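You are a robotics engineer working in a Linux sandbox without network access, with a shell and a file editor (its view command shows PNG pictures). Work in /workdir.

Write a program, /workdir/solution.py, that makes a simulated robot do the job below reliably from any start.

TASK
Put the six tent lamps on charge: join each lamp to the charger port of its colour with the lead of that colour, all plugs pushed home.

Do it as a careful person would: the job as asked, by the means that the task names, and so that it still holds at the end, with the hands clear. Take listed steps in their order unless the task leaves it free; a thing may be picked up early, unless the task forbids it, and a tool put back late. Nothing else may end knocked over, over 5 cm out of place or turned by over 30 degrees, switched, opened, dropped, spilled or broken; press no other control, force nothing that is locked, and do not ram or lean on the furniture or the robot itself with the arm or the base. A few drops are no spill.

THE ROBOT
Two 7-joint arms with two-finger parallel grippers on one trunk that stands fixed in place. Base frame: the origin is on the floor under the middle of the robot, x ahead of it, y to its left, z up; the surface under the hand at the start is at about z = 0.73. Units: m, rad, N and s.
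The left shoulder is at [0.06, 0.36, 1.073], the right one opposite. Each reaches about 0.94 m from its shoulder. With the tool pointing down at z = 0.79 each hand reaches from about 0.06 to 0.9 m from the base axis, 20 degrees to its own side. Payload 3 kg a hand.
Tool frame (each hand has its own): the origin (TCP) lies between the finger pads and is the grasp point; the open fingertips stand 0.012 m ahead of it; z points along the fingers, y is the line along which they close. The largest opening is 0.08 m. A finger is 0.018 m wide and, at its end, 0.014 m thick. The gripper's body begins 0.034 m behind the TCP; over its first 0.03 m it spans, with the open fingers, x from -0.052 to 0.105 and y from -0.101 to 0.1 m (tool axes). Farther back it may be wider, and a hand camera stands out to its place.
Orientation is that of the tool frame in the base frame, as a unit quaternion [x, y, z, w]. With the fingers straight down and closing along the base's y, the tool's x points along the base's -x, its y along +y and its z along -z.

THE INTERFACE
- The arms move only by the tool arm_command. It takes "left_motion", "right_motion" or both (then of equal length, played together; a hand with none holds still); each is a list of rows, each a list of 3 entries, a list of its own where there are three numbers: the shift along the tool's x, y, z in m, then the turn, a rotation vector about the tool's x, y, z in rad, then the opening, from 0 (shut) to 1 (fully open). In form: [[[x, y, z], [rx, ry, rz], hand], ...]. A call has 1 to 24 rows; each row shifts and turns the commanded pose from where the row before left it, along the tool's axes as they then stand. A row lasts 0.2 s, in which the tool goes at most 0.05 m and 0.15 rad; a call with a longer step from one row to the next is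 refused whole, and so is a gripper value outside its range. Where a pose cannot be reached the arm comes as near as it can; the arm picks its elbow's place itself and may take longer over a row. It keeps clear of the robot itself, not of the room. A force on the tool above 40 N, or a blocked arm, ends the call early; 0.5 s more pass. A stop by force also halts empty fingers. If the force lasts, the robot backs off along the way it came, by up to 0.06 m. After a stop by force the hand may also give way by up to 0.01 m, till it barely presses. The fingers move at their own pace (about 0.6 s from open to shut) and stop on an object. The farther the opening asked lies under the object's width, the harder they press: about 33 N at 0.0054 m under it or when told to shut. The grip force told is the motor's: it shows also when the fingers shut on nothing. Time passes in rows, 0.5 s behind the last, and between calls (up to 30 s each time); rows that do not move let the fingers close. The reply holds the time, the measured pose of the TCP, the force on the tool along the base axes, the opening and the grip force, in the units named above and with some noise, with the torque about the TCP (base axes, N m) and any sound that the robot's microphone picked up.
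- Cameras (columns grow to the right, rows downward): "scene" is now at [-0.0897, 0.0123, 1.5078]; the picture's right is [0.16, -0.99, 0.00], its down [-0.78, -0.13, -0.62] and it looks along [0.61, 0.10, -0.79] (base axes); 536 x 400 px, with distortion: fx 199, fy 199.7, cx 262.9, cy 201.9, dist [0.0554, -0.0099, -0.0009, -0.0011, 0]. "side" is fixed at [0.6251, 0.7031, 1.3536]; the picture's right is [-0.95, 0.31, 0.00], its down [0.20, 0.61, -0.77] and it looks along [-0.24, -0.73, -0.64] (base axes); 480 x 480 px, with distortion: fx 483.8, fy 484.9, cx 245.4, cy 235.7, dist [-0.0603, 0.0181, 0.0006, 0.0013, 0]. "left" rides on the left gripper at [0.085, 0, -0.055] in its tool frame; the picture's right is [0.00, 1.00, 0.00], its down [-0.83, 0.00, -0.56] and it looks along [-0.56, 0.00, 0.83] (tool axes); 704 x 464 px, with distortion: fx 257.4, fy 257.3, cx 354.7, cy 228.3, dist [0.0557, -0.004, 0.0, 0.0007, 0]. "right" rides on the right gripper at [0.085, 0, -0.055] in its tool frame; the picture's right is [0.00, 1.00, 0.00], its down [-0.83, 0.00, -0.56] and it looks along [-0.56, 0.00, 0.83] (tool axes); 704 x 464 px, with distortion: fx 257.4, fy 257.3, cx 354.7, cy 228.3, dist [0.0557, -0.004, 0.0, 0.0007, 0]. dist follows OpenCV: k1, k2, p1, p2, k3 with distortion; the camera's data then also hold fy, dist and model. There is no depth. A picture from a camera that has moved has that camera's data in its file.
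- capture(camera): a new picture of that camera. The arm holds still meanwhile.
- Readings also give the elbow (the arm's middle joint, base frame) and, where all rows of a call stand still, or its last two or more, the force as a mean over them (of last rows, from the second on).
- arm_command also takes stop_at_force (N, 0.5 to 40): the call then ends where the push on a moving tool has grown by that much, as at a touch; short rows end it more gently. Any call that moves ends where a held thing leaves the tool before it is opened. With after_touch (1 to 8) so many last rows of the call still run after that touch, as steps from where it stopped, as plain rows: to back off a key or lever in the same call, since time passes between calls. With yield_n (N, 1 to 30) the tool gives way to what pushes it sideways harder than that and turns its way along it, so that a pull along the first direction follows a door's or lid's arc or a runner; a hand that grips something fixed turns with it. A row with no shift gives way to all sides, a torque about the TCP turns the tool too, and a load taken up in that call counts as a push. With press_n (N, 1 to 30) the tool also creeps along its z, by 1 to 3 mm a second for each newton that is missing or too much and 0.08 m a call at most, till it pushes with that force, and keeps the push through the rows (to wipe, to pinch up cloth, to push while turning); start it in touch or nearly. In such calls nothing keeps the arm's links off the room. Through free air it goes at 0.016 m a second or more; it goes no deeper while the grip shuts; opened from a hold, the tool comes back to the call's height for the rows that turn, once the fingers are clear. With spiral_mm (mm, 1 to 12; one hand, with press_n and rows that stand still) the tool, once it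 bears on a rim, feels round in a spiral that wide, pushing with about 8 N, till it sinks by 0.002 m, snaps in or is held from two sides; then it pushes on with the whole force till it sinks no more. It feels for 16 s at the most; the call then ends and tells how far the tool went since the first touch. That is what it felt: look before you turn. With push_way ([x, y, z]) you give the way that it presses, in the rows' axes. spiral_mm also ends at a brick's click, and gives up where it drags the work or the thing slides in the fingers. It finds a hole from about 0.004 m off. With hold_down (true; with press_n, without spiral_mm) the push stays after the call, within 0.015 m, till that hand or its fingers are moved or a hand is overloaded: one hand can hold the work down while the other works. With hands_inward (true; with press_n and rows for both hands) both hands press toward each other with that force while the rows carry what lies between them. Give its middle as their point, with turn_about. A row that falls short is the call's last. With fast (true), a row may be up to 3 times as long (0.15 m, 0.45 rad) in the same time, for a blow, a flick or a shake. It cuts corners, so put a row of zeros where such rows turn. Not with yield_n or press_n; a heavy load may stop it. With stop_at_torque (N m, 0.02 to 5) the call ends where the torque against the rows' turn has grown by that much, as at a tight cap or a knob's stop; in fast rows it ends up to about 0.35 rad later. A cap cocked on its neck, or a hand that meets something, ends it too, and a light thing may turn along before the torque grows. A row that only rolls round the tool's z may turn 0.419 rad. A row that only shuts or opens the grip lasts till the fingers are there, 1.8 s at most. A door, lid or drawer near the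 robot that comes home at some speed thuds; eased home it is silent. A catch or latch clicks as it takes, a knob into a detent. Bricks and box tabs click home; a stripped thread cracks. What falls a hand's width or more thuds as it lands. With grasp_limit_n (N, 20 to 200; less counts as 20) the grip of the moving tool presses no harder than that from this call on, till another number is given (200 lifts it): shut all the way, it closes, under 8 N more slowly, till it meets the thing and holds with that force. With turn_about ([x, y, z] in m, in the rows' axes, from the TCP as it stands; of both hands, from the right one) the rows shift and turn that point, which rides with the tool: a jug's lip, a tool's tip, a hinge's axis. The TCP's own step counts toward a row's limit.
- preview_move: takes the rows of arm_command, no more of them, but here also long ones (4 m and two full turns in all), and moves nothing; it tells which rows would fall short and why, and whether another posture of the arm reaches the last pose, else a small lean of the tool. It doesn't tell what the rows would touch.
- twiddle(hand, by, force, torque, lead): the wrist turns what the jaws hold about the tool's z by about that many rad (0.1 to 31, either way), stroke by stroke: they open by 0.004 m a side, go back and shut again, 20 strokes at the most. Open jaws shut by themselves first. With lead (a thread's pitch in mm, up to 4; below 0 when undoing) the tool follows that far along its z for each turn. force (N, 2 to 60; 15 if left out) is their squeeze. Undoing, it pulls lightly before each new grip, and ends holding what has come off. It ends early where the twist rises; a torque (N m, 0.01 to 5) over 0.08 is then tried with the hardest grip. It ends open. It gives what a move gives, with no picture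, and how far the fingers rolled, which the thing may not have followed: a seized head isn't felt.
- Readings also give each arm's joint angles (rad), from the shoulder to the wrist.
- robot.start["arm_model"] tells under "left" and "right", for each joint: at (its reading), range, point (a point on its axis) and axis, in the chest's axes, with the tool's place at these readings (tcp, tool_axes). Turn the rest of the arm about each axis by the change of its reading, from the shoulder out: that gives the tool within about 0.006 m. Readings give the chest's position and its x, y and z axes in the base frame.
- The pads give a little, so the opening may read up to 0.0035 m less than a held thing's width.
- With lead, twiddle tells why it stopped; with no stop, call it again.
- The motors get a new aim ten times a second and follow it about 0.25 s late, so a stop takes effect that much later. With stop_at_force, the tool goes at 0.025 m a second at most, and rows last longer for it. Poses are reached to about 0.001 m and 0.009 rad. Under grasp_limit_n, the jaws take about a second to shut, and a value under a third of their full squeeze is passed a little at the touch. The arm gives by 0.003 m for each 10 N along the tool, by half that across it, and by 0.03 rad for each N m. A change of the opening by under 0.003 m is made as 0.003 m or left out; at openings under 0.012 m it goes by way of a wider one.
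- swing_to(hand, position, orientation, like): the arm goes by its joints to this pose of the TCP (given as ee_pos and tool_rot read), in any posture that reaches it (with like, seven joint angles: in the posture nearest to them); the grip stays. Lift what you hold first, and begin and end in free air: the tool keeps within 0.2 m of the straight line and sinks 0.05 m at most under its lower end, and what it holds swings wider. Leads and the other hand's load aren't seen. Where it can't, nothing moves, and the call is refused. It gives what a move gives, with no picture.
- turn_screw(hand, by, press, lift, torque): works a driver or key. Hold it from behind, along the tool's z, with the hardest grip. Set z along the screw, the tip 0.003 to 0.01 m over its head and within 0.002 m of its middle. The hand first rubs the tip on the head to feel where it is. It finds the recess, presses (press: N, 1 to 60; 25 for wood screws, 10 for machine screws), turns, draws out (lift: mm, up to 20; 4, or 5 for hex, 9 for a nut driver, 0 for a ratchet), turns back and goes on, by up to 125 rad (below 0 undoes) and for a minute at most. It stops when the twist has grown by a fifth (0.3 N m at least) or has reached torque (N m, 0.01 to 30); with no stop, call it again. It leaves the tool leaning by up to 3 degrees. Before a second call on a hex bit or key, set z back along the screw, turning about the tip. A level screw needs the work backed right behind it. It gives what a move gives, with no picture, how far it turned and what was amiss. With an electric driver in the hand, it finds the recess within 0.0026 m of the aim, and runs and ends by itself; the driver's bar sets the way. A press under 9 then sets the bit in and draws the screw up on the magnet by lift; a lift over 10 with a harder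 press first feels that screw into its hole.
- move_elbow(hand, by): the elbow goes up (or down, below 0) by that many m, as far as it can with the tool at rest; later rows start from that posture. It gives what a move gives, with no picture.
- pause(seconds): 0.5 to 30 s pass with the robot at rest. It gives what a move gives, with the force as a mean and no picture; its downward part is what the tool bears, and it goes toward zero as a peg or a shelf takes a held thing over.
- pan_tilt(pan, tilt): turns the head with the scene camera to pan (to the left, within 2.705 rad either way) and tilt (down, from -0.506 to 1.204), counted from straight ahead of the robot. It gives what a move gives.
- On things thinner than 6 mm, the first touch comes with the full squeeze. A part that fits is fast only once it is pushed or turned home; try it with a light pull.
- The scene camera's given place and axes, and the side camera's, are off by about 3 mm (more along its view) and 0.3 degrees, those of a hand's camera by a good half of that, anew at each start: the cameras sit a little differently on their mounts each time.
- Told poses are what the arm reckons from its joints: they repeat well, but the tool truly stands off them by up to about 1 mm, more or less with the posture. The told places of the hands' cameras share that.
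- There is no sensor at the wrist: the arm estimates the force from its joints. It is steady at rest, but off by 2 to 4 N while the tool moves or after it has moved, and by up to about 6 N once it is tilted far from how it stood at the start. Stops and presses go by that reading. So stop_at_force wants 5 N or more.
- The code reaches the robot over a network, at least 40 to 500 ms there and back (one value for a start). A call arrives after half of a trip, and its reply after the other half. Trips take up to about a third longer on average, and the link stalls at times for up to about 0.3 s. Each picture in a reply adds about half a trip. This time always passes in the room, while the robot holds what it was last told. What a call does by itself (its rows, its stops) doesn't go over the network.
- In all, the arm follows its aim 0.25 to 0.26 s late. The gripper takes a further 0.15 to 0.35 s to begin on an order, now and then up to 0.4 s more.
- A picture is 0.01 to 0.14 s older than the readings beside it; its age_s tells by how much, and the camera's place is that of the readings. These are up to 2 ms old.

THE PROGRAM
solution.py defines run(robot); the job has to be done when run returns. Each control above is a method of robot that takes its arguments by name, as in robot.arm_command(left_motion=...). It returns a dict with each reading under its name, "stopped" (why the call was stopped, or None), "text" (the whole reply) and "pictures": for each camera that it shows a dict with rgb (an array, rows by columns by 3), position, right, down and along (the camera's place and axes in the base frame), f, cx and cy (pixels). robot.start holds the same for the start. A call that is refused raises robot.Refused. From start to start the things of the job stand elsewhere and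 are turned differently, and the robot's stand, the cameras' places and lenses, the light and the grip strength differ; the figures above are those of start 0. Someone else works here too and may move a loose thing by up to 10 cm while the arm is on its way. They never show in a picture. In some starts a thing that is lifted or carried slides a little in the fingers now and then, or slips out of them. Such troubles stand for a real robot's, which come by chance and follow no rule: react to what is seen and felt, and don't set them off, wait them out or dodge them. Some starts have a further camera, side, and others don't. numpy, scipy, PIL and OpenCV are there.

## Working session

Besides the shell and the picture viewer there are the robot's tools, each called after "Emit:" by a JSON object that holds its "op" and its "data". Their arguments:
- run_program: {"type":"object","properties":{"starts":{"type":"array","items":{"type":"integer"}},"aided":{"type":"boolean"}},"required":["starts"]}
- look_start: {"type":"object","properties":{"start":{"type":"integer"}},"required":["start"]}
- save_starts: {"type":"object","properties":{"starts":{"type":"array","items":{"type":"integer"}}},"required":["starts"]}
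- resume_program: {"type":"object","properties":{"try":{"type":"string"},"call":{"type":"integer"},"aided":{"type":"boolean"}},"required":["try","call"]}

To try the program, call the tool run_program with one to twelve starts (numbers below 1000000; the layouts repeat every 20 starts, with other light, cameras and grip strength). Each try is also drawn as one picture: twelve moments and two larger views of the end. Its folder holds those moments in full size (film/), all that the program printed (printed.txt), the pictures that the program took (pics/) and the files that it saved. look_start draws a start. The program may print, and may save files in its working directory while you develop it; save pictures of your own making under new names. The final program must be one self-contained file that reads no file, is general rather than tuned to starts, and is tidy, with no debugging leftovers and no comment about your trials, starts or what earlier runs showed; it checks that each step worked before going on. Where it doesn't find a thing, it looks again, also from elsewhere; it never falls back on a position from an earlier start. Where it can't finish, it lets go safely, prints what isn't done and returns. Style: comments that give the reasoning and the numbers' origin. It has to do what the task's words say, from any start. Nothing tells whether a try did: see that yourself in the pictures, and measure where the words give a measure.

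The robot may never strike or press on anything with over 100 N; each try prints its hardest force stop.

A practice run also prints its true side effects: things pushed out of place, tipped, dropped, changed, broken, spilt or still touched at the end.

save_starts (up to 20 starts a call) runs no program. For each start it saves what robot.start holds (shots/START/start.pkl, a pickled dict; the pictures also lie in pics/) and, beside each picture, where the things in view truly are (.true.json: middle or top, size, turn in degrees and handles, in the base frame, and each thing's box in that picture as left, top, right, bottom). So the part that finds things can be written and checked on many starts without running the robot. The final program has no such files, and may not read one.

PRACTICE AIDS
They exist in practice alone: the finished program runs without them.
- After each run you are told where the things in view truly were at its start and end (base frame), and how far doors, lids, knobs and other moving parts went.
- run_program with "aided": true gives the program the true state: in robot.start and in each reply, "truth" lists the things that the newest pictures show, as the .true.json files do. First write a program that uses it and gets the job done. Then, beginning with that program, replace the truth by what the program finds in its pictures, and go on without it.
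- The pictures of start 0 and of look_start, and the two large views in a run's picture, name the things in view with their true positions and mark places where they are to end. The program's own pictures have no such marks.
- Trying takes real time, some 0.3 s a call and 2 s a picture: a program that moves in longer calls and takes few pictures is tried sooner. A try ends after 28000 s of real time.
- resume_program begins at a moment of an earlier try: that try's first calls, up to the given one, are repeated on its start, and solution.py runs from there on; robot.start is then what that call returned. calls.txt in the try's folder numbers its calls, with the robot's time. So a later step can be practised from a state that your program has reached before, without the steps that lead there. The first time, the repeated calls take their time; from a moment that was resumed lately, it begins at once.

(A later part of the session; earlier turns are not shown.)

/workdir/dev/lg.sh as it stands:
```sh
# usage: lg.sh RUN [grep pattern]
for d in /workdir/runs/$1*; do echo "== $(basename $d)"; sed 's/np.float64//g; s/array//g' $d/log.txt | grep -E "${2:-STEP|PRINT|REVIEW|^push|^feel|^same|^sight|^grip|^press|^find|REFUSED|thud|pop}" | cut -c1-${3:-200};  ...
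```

Emit:
{"op": "run_program", "data": {"starts": [32,33,34,35,36,37,38,39,47,48,41,42]}}

```text
start 32: the program ran to its end; ended at 876 s after 432 calls; force stops 0; side effects: none; picture: runs/022_start32/film.png
truly, at the start (base frame, m): red lead middle [0.497, -0.262, 0.733]; red plug middle [0.473, -0.13, 0.736], turned 122.0 degrees; red plug middle [0.507, -0.128, 0.736], turned 59.0 degrees; yellow lead middle [0.32, 0.203, 0.732]; yellow plug middle [0.341, 0.071, 0.736], turned 174.0 degrees; yellow plug middle [0.373, 0.081, 0.736], turned -176.0 degrees; green lead middle [0.353, -0.258, 0.733]; green plug middle [0.353, -0.123, 0.736], turned 74.0 degrees; green plug middle [0.387, -0.128, 0.736], turned 22.0 degrees; blue lead middle [0.509, 0.196, 0.733]; blue plug middle [0.487, 0.063, 0.736], turned 102.0 degrees; blue plug middle [0.521, 0.062, 0.736], turned 68.0 degrees; orange lead middle [0.416, -0.178, 0.733]; orange plug middle [0.384, -0.048, 0.736], turned -171.0 degrees; orange plug middle [0.417, -0.057, 0.736], turned -7.0 degrees; white lead middle [0.433, 0.17, 0.733]
truly, at the end (base frame, m): red lead middle [0.632, 0.192, 0.85]; red plug middle [0.579, 0.312, 0.838], turned 90.0 degrees; red plug middle [0.58, 0.054, 0.814], turned 0.0 degrees; yellow lead middle [0.617, 0.13, 0.836]; yellow plug middle [0.58, -0.018, 0.814], turned -179.0 degrees; yellow plug middle [0.579, 0.24, 0.838], turned 0.0 degrees; green lead middle [0.641, 0.139, 0.811]; green plug middle [0.58, 0.168, 0.838], turned -179.0 degrees; green plug middle [0.58, 0.09, 0.814], turned 0.0 degrees; blue lead middle [0.64, -0.077, 0.844]; blue plug middle [0.58, -0.168, 0.838], turned 91.0 degrees; blue plug middle [0.579, 0.018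, 0.814], turned -180.0 degrees; orange lead middle [0.642, -0.16, 0.817]; orange plug middle [0.58, -0.09, 0.814], turned -1.0 degrees; orange plug middle [0.58, -0.241, 0.838], turned 0.0 degrees; white lead middle [0.628, -0.183, 0.828]
All six lamps are on charge.

start 33: the program ran to its end; ended at 942 s after 475 calls; force stops 0; side effects: none; picture: runs/022_start33/film.png
truly, at the start (base frame, m): red lead middle [0.534, -0.111, 0.733]; red plug middle [0.528, 0.023, 0.736], turned 114.0 degrees; red plug middle [0.562, 0.02, 0.736], turned 51.0 degrees; yellow lead middle [0.475, 0.315, 0.735]; yellow plug middle [0.396, 0.207, 0.736], turned 144.0 degrees; yellow plug middle [0.426, 0.19, 0.737], turned -120.0 degrees; green lead middle [0.394, -0.034, 0.733]; green plug middle [0.391, 0.1, 0.736], turned 75.0 degrees; green plug middle [0.425, 0.096, 0.736], turned 103.0 degrees; blue lead middle [0.541, 0.29, 0.733]; blue plug middle [0.53, 0.157, 0.736], turned -47.0 degrees; blue plug middle [0.564, 0.158, 0.736], turned 90.0 degrees; orange lead middle [0.476, -0.099, 0.733]; orange plug middle [0.45, 0.033, 0.736], turned 101.0 degrees; orange plug middle [0.484, 0.035, 0.736], turned 139.0 degrees; white lead middle [0.479, 0.292, 0.734]
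truly, at the end (base frame, m): red lead middle [0.661, 0.297, 0.831]; red plug middle [0.63, 0.154, 0.814], turned 0.0 degrees; red plug middle [0.63, 0.411, 0.838], turned -1.0 degrees; yellow lead middle [0.694, 0.211, 0.83]; yellow plug middle [0.63, 0.082, 0.814], turned -180.0 degrees; yellow plug middle [0.63, 0.341, 0.838], turned 0.0 degrees; green lead middle [0.677, 0.228, 0.811]; green plug middle [0.63, 0.19, 0.814], turned 0.0 degrees; green plug middle [0.63, 0.268, 0.838], turned 180.0 degrees; blue lead middle [0.686, 0.006, 0.852]; blue plug middle [0.63, 0.118, 0.814], turned 179.0 degrees; blue plug middle [0.63, -0.068, 0.838], turned 0.0 degrees; orange lead middle [0.698, -0.063, 0.814]; orange plug middle [0.63, 0.01, 0.814], turned 0.0 degrees; orange plug middle [0.629, -0.14, 0.838], turned -179.0 degrees; white lead middle [0.67, -0.097, 0.833]
green lead: something is under the fingers
green lead: something is under the fingers
All six lamps are on charge.

start 34: the program ran to its end; ended at 861 s after 426 calls; force stops 0; side effects: none; picture: runs/022_start34/film.png
truly, at the start (base frame, m): red lead middle [0.557, -0.07, 0.733]; red plug middle [0.531, 0.061, 0.736], turned 123.0 degrees; red plug middle [0.565, 0.064, 0.736], turned 60.0 degrees; yellow lead middle [0.37, 0.271, 0.732]; yellow plug middle [0.379, 0.137, 0.736], turned 145.0 degrees; yellow plug middle [0.412, 0.144, 0.736], turned 173.0 degrees; green lead middle [0.396, -0.072, 0.733]; green plug middle [0.378, 0.061, 0.736], turned 82.0 degrees; green plug middle [0.412, 0.061, 0.736], turned 110.0 degrees; blue lead middle [0.547, 0.357, 0.733]; blue plug middle [0.531, 0.223, 0.736], turned 106.0 degrees; blue plug middle [0.565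, 0.224, 0.736], turned 71.0 degrees; orange lead middle [0.473, -0.075, 0.733]; orange plug middle [0.458, 0.059, 0.736], turned 96.0 degrees; orange plug middle [0.492, 0.058, 0.736], turned 134.0 degrees; white lead middle [0.507, 0.285, 0.733]
truly, at the end (base frame, m): red lead middle [0.685, 0.29, 0.847]; red plug middle [0.631, 0.154, 0.814], turned -90.0 degrees; red plug middle [0.63, 0.412, 0.838], turned -180.0 degrees; yellow lead middle [0.673, 0.206, 0.851]; yellow plug middle [0.63, 0.341, 0.838], turned 0.0 degrees; yellow plug middle [0.63, 0.082, 0.814], turned -180.0 degrees; green lead middle [0.699, 0.228, 0.81]; green plug middle [0.63, 0.19, 0.814], turned 0.0 degrees; green plug middle [0.63, 0.268, 0.838], turned -90.0 degrees; blue lead middle [0.6, 0.022, 0.832]; blue plug middle [0.63, -0.067, 0.838], turned 0.0 degrees; blue plug middle [0.63, 0.118, 0.814], turned 179.0 degrees; orange lead middle [0.703, -0.062, 0.818]; orange plug middle [0.63, 0.01, 0.814], turned -1.0 degrees; orange plug middle [0.631, -0.14, 0.838], turned 180.0 degrees; white lead middle [0.615, -0.116, 0.849]
All six lamps are on charge.

start 35: the program ran to its end; ended at 779 s after 450 calls; force stops 0; side effects: none; picture: runs/022_start35/film.png
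truly, at the start (base frame, m): red lead middle [0.517, -0.168, 0.733]; red plug middle [0.485, -0.043, 0.736], turned 158.0 degrees; red plug middle [0.517, -0.032, 0.736], turned 84.0 degrees; yellow lead middle [0.331, 0.209, 0.733]; yellow plug middle [0.342, 0.075, 0.736], turned 119.0 degrees; yellow plug middle [0.375, 0.083, 0.736], turned 150.0 degrees; green lead middle [0.372, -0.305, 0.733]; green plug middle [0.363, -0.171, 0.736], turned 78.0 degrees; green plug middle [0.397, -0.173, 0.736], turned 106.0 degrees; blue lead middle [0.488, 0.181, 0.733]; blue plug middle [0.478, 0.047, 0.736], turned 108.0 degrees; blue plug middle [0.512, 0.049, 0.736], turned 74.0 degrees; orange lead middle [0.447, -0.153, 0.733]; orange plug middle [0.397, -0.028, 0.736], turned 112.0 degrees; orange plug middle [0.429, -0.02, 0.736], turned 150.0 degrees; white lead middle [0.417, 0.181, 0.733]
truly, at the end (base frame, m): red lead middle [0.637, 0.188, 0.837]; red plug middle [0.58, 0.312, 0.838], turned 1.0 degrees; red plug middle [0.58, 0.054, 0.814], turned -90.0 degrees; yellow lead middle [0.628, 0.104, 0.853]; yellow plug middle [0.58, 0.24, 0.838], turned 0.0 degrees; yellow plug middle [0.58, -0.018, 0.814], turned -179.0 degrees; green lead middle [0.639, 0.141, 0.811]; green plug middle [0.58, 0.168, 0.838], turned 180.0 degrees; green plug middle [0.58, 0.09, 0.814], turned 1.0 degrees; blue lead middle [0.644, -0.082, 0.845]; blue plug middle [0.58, 0.018, 0.814], turned -90.0 degrees; blue plug middle [0.58, -0.168, 0.838], turned 0.0 degrees; orange lead middle [0.627, -0.17, 0.805]; orange plug middle [0.58, -0.09, 0.814], turned 0.0 degrees; orange plug middle [0.579, -0.24, 0.838], turned 149.0 degrees; white lead middle [0.618, -0.174, 0.839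]
orange lead: something is under the fingers
orange lead: something is under the fingers
All six lamps are on charge.

start 36: the program ran to its end; ended at 847 s after 490 calls; force stops 0; side effects: none; picture: runs/022_start36/film.png
truly, at the start (base frame, m): red lead middle [0.605, -0.196, 0.733]; red plug middle [0.591, -0.065, 0.736], turned 119.0 degrees; red plug middle [0.625, -0.061, 0.736], turned 78.0 degrees; yellow lead middle [0.473, 0.09, 0.733]; yellow plug middle [0.429, -0.037, 0.736], turned 79.0 degrees; yellow plug middle [0.462, -0.044, 0.736], turned 126.0 degrees; green lead middle [0.485, -0.24, 0.733]; green plug middle [0.432, -0.116, 0.736], turned 96.0 degrees; green plug middle [0.465, -0.107, 0.736], turned 125.0 degrees; blue lead middle [0.592, 0.165, 0.733]; blue plug middle [0.586, 0.031, 0.736], turned 109.0 degrees; blue plug middle [0.62, 0.033, 0.736], turned 75.0 degrees; orange lead middle [0.539, -0.318, 0.734]; orange plug middle [0.514, -0.205, 0.736], turned -61.0 degrees; orange plug middle [0.543, -0.188, 0.736], turned 65.0 degrees; white lead middle [0.538, 0.136, 0.733]
truly, at the end (base frame, m): red lead middle [0.707, 0.158, 0.851]; red plug middle [0.688, -0.004, 0.814], turned 0.0 degrees; red plug middle [0.68, 0.261, 0.838], turned -180.0 degrees; yellow lead middle [0.75, 0.049, 0.842]; yellow plug middle [0.688, -0.077, 0.814], turned 179.0 degrees; yellow plug middle [0.68, 0.19, 0.838], turned 0.0 degrees; green lead middle [0.742, 0.079, 0.815]; green plug middle [0.689, 0.031, 0.814], turned 1.0 degrees; green plug middle [0.68, 0.118, 0.838], turned 180.0 degrees; blue lead middle [0.742, -0.142, 0.834]; blue plug middle [0.688, -0.041, 0.814], turned -91.0 degrees;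 blue plug middle [0.68, -0.218, 0.838], turned 0.0 degrees; orange lead middle [0.757, -0.221, 0.829]; orange plug middle [0.687, -0.149, 0.814], turned 0.0 degrees; orange plug middle [0.68, -0.29, 0.838], turned 180.0 degrees; white lead middle [0.729, -0.231, 0.82]
All six lamps are on charge.

start 37: the program ran to its end; ended at 828 s after 498 calls; force stops 0; side effects: none; picture: runs/022_start37/film.png
truly, at the start (base frame, m): red lead middle [0.527, -0.004, 0.734]; red plug middle [0.533, 0.132, 0.736], turned -101.0 degrees; red plug middle [0.564, 0.121, 0.736], turned -171.0 degrees; yellow lead middle [0.427, 0.364, 0.733]; yellow plug middle [0.396, 0.234, 0.736], turned -63.0 degrees; yellow plug middle [0.429, 0.23, 0.736], turned 88.0 degrees; green lead middle [0.437, -0.096, 0.733]; green plug middle [0.384, 0.028, 0.736], turned 98.0 degrees; green plug middle [0.416, 0.037, 0.736], turned 125.0 degrees; blue lead middle [0.567, 0.343, 0.733]; blue plug middle [0.536, 0.218, 0.736], turned 37.0 degrees; blue plug middle [0.568, 0.207, 0.736], turned 78.0 degrees; orange lead middle [0.504, -0.002, 0.733]; orange plug middle [0.445, 0.122, 0.736], turned 58.0 degrees; orange plug middle [0.474, 0.123, 0.736], turned 109.0 degrees; white lead middle [0.481, 0.342, 0.733]
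truly, at the end (base frame, m): red lead middle [0.675, 0.352, 0.847]; red plug middle [0.63, 0.204, 0.814], turned 0.0 degrees; red plug middle [0.63, 0.461, 0.838], turned 92.0 degrees; yellow lead middle [0.692, 0.254, 0.828]; yellow plug middle [0.63, 0.132, 0.814], turned -180.0 degrees; yellow plug middle [0.63, 0.39, 0.838], turned 0.0 degrees; green lead middle [0.688, 0.302, 0.815]; green plug middle [0.63, 0.24, 0.814], turned 1.0 degrees; green plug middle [0.63, 0.318, 0.838], turned -178.0 degrees; blue lead middle [0.686, 0.054, 0.835]; blue plug middle [0.63, -0.018, 0.838], turned 1.0 degrees; blue plug middle [0.63, 0.168, 0.814], turned -90.0 degrees; orange lead middle [0.629, 0.02, 0.837]; orange plug middle [0.63, 0.06, 0.814], turned 0.0 degrees; orange plug middle [0.63, -0.09, 0.838], turned -90.0 degrees; white lead middle [0.676, -0.024, 0.823]
blue lead: the lead slipped out
blue lead: the cable is not where it was
blue lead: the cable is not where it was
blue lead: the lead slipped out
orange lead: something is under the fingers
All six lamps are on charge.

start 38: the program ran to its end; ended at 392 s after 222 calls; force stops 0; side effects: lamp lead red a on the floor; lamp lead red b on the floor; lamp lead green a on the floor; lamp lead green b on the floor; lamp lead orange a on the floor; lamp lead orange b on the floor; picture: runs/022_start38/film.png
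truly, at the start (base frame, m): red lead middle [0.539, -0.136, 0.733]; red plug middle [0.534, 0.0, 0.736], turned 138.0 degrees; red plug middle [0.565, -0.008, 0.736], turned -160.0 degrees; yellow lead middle [0.39, 0.35, 0.733]; yellow plug middle [0.408, 0.217, 0.736], turned 106.0 degrees; yellow plug middle [0.44, 0.226, 0.736], turned 152.0 degrees; green lead middle [0.479, -0.151, 0.734]; green plug middle [0.402, -0.041, 0.737], turned -64.0 degrees; green plug middle [0.432, -0.025, 0.736], turned -45.0 degrees; blue lead middle [0.526, 0.277, 0.733]; blue plug middle [0.532, 0.142, 0.736], turned 114.0 degrees; blue plug middle [0.565, 0.148, 0.736], turned 80.0 degrees; orange lead middle [0.461, -0.052, 0.733]; orange plug middle [0.468, 0.082, 0.736], turned -18.0 degrees; orange plug middle [0.501, 0.076, 0.736], turned -5.0 degrees; white lead middle [0.471, 0.283, 0.733]
truly, at the end (base frame, m): red lead middle [0.339, 0.05, 0.015]; red plug middle [0.385, 0.026, 0.006], turned -176.0 degrees; red plug middle [0.371, -0.017, 0.008], turned -114.0 degrees; yellow lead middle [0.664, 0.21, 0.843]; yellow plug middle [0.63, 0.34, 0.838], turned -1.0 degrees; yellow plug middle [0.63, 0.082, 0.814], turned 180.0 degrees; green lead middle [0.34, 0.219, 0.005]; green plug middle [0.422, 0.204, 0.006], turned -79.0 degrees; green plug middle [0.486, 0.192, 0.007], turned 149.0 degrees; blue lead middle [0.683, 0.016, 0.831]; blue plug middle [0.63, 0.118, 0.814], turned -180.0 degrees; blue plug middle [0.629, -0.067, 0.838], turned 1.0 degrees; orange lead middle [0.344, 0.122, 0.014]; orange plug middle [0.246, 0.099, 0.007], turned -121.0 degrees; orange plug middle [0.27, 0.045, 0.006], turned -93.0 degrees; white lead middle [0.665, -0.103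, 0.826]
aborted

start 39: the program ran to its end; ended at 578 s after 338 calls; force stops 1, the hardest at 40 N; side effects: none; picture: runs/022_start39/film.png
truly, at the start (base frame, m): red lead middle [0.561, -0.09, 0.733]; red plug middle [0.543, 0.043, 0.736], turned -115.0 degrees; red plug middle [0.577, 0.044, 0.736], turned 91.0 degrees; yellow lead middle [0.454, 0.302, 0.733]; yellow plug middle [0.397, 0.187, 0.736], turned 163.0 degrees; yellow plug middle [0.427, 0.166, 0.736], turned 159.0 degrees; green lead middle [0.479, -0.178, 0.734]; green plug middle [0.396, -0.072, 0.736], turned -56.0 degrees; green plug middle [0.424, -0.057, 0.737], turned -61.0 degrees; blue lead middle [0.528, 0.29, 0.733]; blue plug middle [0.528, 0.156, 0.736], turned 6.0 degrees; blue plug middle [0.563, 0.16, 0.736], turned 42.0 degrees; orange lead middle [0.451, -0.083, 0.733]; orange plug middle [0.463, 0.049, 0.736], turned -114.0 degrees; orange plug middle [0.496, 0.044, 0.736], turned 77.0 degrees; white lead middle [0.487, 0.294, 0.736]
truly, at the end (base frame, m): red lead middle [0.685, 0.289, 0.856]; red plug middle [0.629, 0.412, 0.838], turned -180.0 degrees; red plug middle [0.631, 0.154, 0.814], turned 0.0 degrees; yellow lead middle [0.515, 0.322, 0.75]; yellow plug middle [0.52, 0.418, 0.74], turned 131.0 degrees; yellow plug middle [0.457, 0.437, 0.738], turned -153.0 degrees; green lead middle [0.689, 0.233, 0.815]; green plug middle [0.63, 0.19, 0.814], turned 0.0 degrees; green plug middle [0.63, 0.268, 0.838], turned 179.0 degrees; blue lead middle [0.424, 0.434, 0.736]; blue plug middle [0.488, 0.419, 0.736], turned -71.0 degrees; blue plug middle [0.504, 0.306, 0.736], turned -66.0 degrees; orange lead middle [0.694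, -0.064, 0.81]; orange plug middle [0.63, 0.01, 0.814], turned 0.0 degrees; orange plug middle [0.63, -0.14, 0.838], turned 180.0 degrees; white lead middle [0.668, -0.061, 0.836]
yellow lead: the hand could not get down
yellow lead: the cable is not where it was
blue lead: the plug is not where it was
yellow lead: the cable is not where it was
aborted

start 47: the program ran to its end; ended at 912 s after 505 calls; force stops 0; side effects: none; picture: runs/022_start47/film.png
truly, at the start (base frame, m): red lead middle [0.665, -0.146, 0.733]; red plug middle [0.636, -0.019, 0.736], turned 140.0 degrees; red plug middle [0.669, -0.01, 0.736], turned 82.0 degrees; yellow lead middle [0.501, 0.197, 0.733]; yellow plug middle [0.476, 0.065, 0.736], turned 87.0 degrees; yellow plug middle [0.51, 0.063, 0.736], turned 134.0 degrees; green lead middle [0.505, -0.215, 0.733]; green plug middle [0.483, -0.083, 0.736], turned 84.0 degrees; green plug middle [0.517, -0.082, 0.736], turned 111.0 degrees; blue lead middle [0.651, 0.262, 0.733]; blue plug middle [0.631, 0.134, 0.736], turned -92.0 degrees; blue plug middle [0.661, 0.126, 0.736], turned 77.0 degrees; orange lead middle [0.558, -0.141, 0.733]; orange plug middle [0.539, -0.006, 0.736], turned 101.0 degrees; orange plug middle [0.572, -0.012, 0.736], turned 83.0 degrees; white lead middle [0.578, 0.192, 0.733]
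truly, at the end (base frame, m): red lead middle [0.773, 0.182, 0.856]; red plug middle [0.73, 0.054, 0.814], turned -91.0 degrees; red plug middle [0.73, 0.312, 0.838], turned 0.0 degrees; yellow lead middle [0.798, 0.105, 0.836]; yellow plug middle [0.73, -0.018, 0.814], turned 180.0 degrees; yellow plug middle [0.73, 0.24, 0.838], turned 0.0 degrees; green lead middle [0.79, 0.133, 0.816]; green plug middle [0.73, 0.09, 0.814], turned 1.0 degrees; green plug middle [0.73, 0.168, 0.838], turned -179.0 degrees; blue lead middle [0.787, -0.079, 0.836]; blue plug middle [0.729, -0.169, 0.838], turned -180.0 degrees; blue plug middle [0.729, 0.018, 0.815], turned 180.0 degrees; orange lead middle [0.786, -0.179, 0.806]; orange plug middle [0.73, -0.09, 0.814], turned 0.0 degrees; orange plug middle [0.731, -0.24, 0.838], turned 180.0 degrees; white lead middle [0.779, -0.177, 0.823]
orange lead: the jaws closed on the wrong width
orange lead: the jaws closed on the wrong width
All six lamps are on charge.

start 48: the program ran to its end; ended at 932 s after 504 calls; force stops 1, the hardest at 40 N; side effects: none; picture: runs/022_start48/film.png
truly, at the start (base frame, m): red lead middle [0.703, -0.188, 0.733]; red plug middle [0.686, -0.058, 0.736], turned 122.0 degrees; red plug middle [0.72, -0.053, 0.736], turned 76.0 degrees; yellow lead middle [0.529, 0.186, 0.733]; yellow plug middle [0.529, 0.052, 0.736], turned 98.0 degrees; yellow plug middle [0.563, 0.056, 0.736], turned 145.0 degrees; green lead middle [0.595, -0.26, 0.733]; green plug middle [0.558, -0.131, 0.736], turned 91.0 degrees; green plug middle [0.592, -0.126, 0.736], turned 113.0 degrees; blue lead middle [0.678, 0.18, 0.733]; blue plug middle [0.686, 0.046, 0.736], turned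 115.0 degrees; blue plug middle [0.719, 0.052, 0.736], turned 81.0 degrees; orange lead middle [0.612, -0.177, 0.733]; orange plug middle [0.593, -0.048, 0.736], turned 30.0 degrees; orange plug middle [0.627, -0.046, 0.736], turned 86.0 degrees; white lead middle [0.581, 0.239, 0.733]
truly, at the end (base frame, m): red lead middle [0.834, 0.175, 0.83]; red plug middle [0.78, 0.054, 0.814], turned 0.0 degrees; red plug middle [0.781, 0.312, 0.838], turned -179.0 degrees; yellow lead middle [0.853, 0.106, 0.849]; yellow plug middle [0.78, -0.018, 0.814], turned -180.0 degrees; yellow plug middle [0.78, 0.24, 0.838], turned 0.0 degrees; green lead middle [0.843, 0.131, 0.815]; green plug middle [0.78, 0.09, 0.814], turned 1.0 degrees; green plug middle [0.78, 0.169, 0.838], turned 180.0 degrees; blue lead middle [0.832, -0.077, 0.846]; blue plug middle [0.78, 0.018, 0.814], turned -90.0 degrees; blue plug middle [0.78, -0.168, 0.838], turned -89.0 degrees; orange lead middle [0.852, -0.172, 0.824]; orange plug middle [0.78, -0.09, 0.814], turned -1.0 degrees; orange plug middle [0.78, -0.24, 0.838], turned -180.0 degrees; white lead middle [0.807, -0.216, 0.853]
All six lamps are on charge.

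start 41: the program ran to its end; ended at 810 s after 420 calls; force stops 1, the hardest at 40 N; side effects: none; picture: runs/022_start41/film.png
truly, at the start (base frame, m): red lead middle [0.466, -0.209, 0.733]; red plug middle [0.482, -0.076, 0.736], turned 81.0 degrees; red plug middle [0.515, -0.084, 0.736], turned 45.0 degrees; yellow lead middle [0.298, 0.302, 0.728]; yellow plug middle [0.336, 0.173, 0.736], turned -124.0 degrees; yellow plug middle [0.367, 0.187, 0.736], turned -160.0 degrees; green lead middle [0.412, -0.082, 0.737]; green plug middle [0.343, 0.031, 0.736], turned 93.0 degrees; green plug middle [0.375, 0.043, 0.736], turned -70.0 degrees; blue lead middle [0.482, 0.282, 0.733]; blue plug middle [0.483, 0.148, 0.736], turned 112.0 degrees; blue plug middle [0.516, 0.153, 0.736], turned 78.0 degrees; orange lead middle [0.411, -0.159, 0.733]; orange plug middle [0.402, -0.025, 0.736], turned -70.0 degrees; orange plug middle [0.436, -0.027, 0.736], turned 86.0 degrees; white lead middle [0.429, 0.175, 0.733]
truly, at the end (base frame, m): red lead middle [0.638, 0.235, 0.862]; red plug middle [0.583, 0.106, 0.814], turned 90.0 degrees; red plug middle [0.579, 0.362, 0.838], turned 2.0 degrees; yellow lead middle [0.639, 0.163, 0.826]; yellow plug middle [0.579, 0.034, 0.814], turned 180.0 degrees; yellow plug middle [0.579, 0.29, 0.838], turned 0.0 degrees; green lead middle [0.661, 0.167, 0.83]; green plug middle [0.585, 0.142, 0.814], turned 0.0 degrees; green plug middle [0.58, 0.218, 0.838], turned -180.0 degrees; blue lead middle [0.638, -0.035, 0.825]; blue plug middle [0.581, 0.07, 0.814], turned -91.0 degrees; blue plug middle [0.581, -0.118, 0.838], turned -89.0 degrees; orange lead middle [0.642, -0.102, 0.822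]; orange plug middle [0.576, -0.038, 0.814], turned 0.0 degrees; orange plug middle [0.58, -0.191, 0.838], turned -180.0 degrees; white lead middle [0.615, -0.151, 0.817]
All six lamps are on charge.

start 42: the program ran to its end; ended at 525 s after 278 calls; force stops 1, the hardest at 40 N; side effects: lamp lead green a on the floor; lamp lead green b on the floor; picture: runs/022_start42/film.png
truly, at the start (base frame, m): red lead middle [0.708, -0.139, 0.733]; red plug middle [0.681, -0.008, 0.736], turned 123.0 degrees; red plug middle [0.715, -0.005, 0.736], turned 60.0 degrees; yellow lead middle [0.57, 0.231, 0.733]; yellow plug middle [0.55, 0.099, 0.736], turned -124.0 degrees; yellow plug middle [0.584, 0.097, 0.736], turned 91.0 degrees; green lead middle [0.578, -0.179, 0.734]; green plug middle [0.532, -0.052, 0.736], turned 101.0 degrees; green plug middle [0.564, -0.048, 0.736], turned 76.0 degrees; blue lead middle [0.696, 0.242, 0.733]; blue plug middle [0.679, 0.109, 0.736], turned -93.0 degrees; blue plug middle [0.713, 0.109, 0.736], turned -80.0 degrees; orange lead middle [0.558, -0.198, 0.733]; orange plug middle [0.622, -0.081, 0.737], turned -119.0 degrees; orange plug middle [0.65, -0.1, 0.736], turned 27.0 degrees; white lead middle [0.585, 0.292, 0.734]
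truly, at the end (base frame, m): red lead middle [0.708, -0.139, 0.733]; red plug middle [0.681, -0.008, 0.736], turned 123.0 degrees; red plug middle [0.715, -0.005, 0.736], turned 60.0 degrees; yellow lead middle [0.848, 0.152, 0.844]; yellow plug middle [0.776, 0.025, 0.814], turned -180.0 degrees; yellow plug middle [0.78, 0.29, 0.838], turned 0.0 degrees; green lead middle [0.455, 0.044, 0.005]; green plug middle [0.485, 0.178, 0.006], turned -92.0 degrees; green plug middle [0.383, 0.125, 0.006], turned -70.0 degrees; blue lead middle [0.696, 0.242, 0.733]; blue plug middle [0.679, 0.109, 0.736], turned -93.0 degrees; blue plug middle [0.713, 0.109, 0.736], turned -80.0 degrees; orange lead middle [0.85, -0.125, 0.817]; orange plug middle [0.778, -0.047, 0.814], turned 0.0 degrees; orange plug middle [0.78, -0.189, 0.838], turned -180.0 degrees; white lead middle [0.811, -0.164, 0.822]
green lead: the jaws closed on the wrong width
aborted
```

```bash
cd /workdir; wc -l src/*; bash dev/lg.sh 022 "STEP|PRINT|REVIEW|^push False|^sight.*False|REFUSED|thud" 130 | grep -v "connect.*lamp" | awk '/start38|start42|start39/{p=1} /start3[2-7]|start4[178]/{p=0} p'
```

```text
   50 src/a_head.py
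   91 src/b_view.py
  119 src/c_holes.py
  197 src/d_table.py
  181 src/e_rig.py
   55 src/f_grasps.py
  527 src/g_job.py
 1220 total
== 022_start38
STEP connect left ('port', 'white') cost 0.85 at [0.458 0.149] buried 0 lean 45 call 12
STEP connect left ('port', 'yellow') cost 1.44 at [0.439 0.227] buried 0 lean 45 call 73
STEP move_lead left ('port', 'blue') cost 1.93 at [0.51  0.379] buried 0 lean 0 call 132
STEP connect left ('port', 'blue') cost 0.42 at [0.445 0.132] buried 0 lean 45 call 148
STEP move_lead right ('port', 'red') cost 4.13 at [ 0.523 -0.235] buried 1 lean 0 call 206
   #218 t=389 swing_to right el[ 0.15 -0.32  1.38] q[0.2 0.1 0.2 2.1 0.1 1.2 0.4] ['heard: thud, thud, thud']
   #219 t=390 swing_to left el[0.11 0.35 1.4 ] q[ 0.  -0.1  0.1  2.2  0.   1.3  0.1] ['heard: thud']
PRINT aborted
== 022_start39
STEP connect right ('port', 'green') cost 1.66 at [ 0.394 -0.073] buried 0 lean 45 call 12
STEP connect right ('port', 'orange') cost 0.9 at [0.462 0.049] buried 0 lean 45 call 70
STEP move_lead right ('port', 'red') cost 2.29 at [ 0.55  -0.188] buried 0 lean 0 call 130
STEP connect left ('port', 'red') cost 0.26 at [0.403 0.09 ] buried 0 lean 45 call 146
sight_hole ('port', 'red') False [0. 0. 0.] calls 2
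sight_hole ('port', 'red') False [0. 0. 0.] calls 2
sight_hole ('port', 'red') False [0. 0. 0.] calls 2
STEP connect left ('port', 'white') cost 2.89 at [0.464 0.162] buried 1 lean 45 call 221
STEP connect left ('port', 'yellow') cost 3.2 at [0.404 0.175] buried 0 lean 45 call 280
PRINT yellow lead: the hand could not get down
STEP move_lead left ('port', 'yellow') cost 3.37 at [0.554 0.256] buried 0 lean 0 call 292
PRINT yellow lead: the cable is not where it was
STEP move_lead left ('port', 'yellow') cost 3.71 at [0.463 0.187] buried 0 lean 0 call 303
STEP connect right ('port', 'blue') cost 1.82 at [0.458 0.281] buried 0 lean 45 call 319
PRINT blue lead: the plug is not where it was
STEP move_lead left ('port', 'yellow') cost 2.51 at [0.5   0.391] buried 0 lean 0 call 330
PRINT yellow lead: the cable is not where it was
   #333 t=571/1378 l [0.5045 0.3870 1.0100 | -37 -12 0] e[-0.3 -0.3  0. ] F[-0.8, -0.3, 1.0] w0.028 q[ 0.1 -0.3 -0.2  2.6  0.1  0.
PRINT aborted
== 022_start42
STEP connect left ('port', 'white') cost 3.86 at [0.617 0.162] buried 0 lean 45 call 12
STEP connect left ('port', 'yellow') cost 1.69 at [0.551 0.1  ] buried 0 lean 45 call 76
STEP connect left ('port', 'orange') cost 2.93 at [ 0.622 -0.08 ] buried 0 lean 45 call 135
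STEP lay_again right ('port', 'orange') cost 4.8 at [ 0.778 -0.047] buried 1 lean 0 call 168
STEP move_lead left ('port', 'green') cost 2.25 at [0.531 0.223] buried 0 lean 0 call 225
STEP connect left ('port', 'green') cost 1.97 at [0.59  0.267] buried 0 lean 45 call 242
push False depth 3.2
   #270 t=510/1091 l [0.7653 0.1327 0.8227 | 0 -45 0] e[-0.3 -0.1 -0.3] F[-0.5, -2.7, -2.5] w0.0221 q[-0.5  1.1  0.9  1.7 -2.1  0.
PRINT green lead: the jaws closed on the wrong width
PRINT aborted
```

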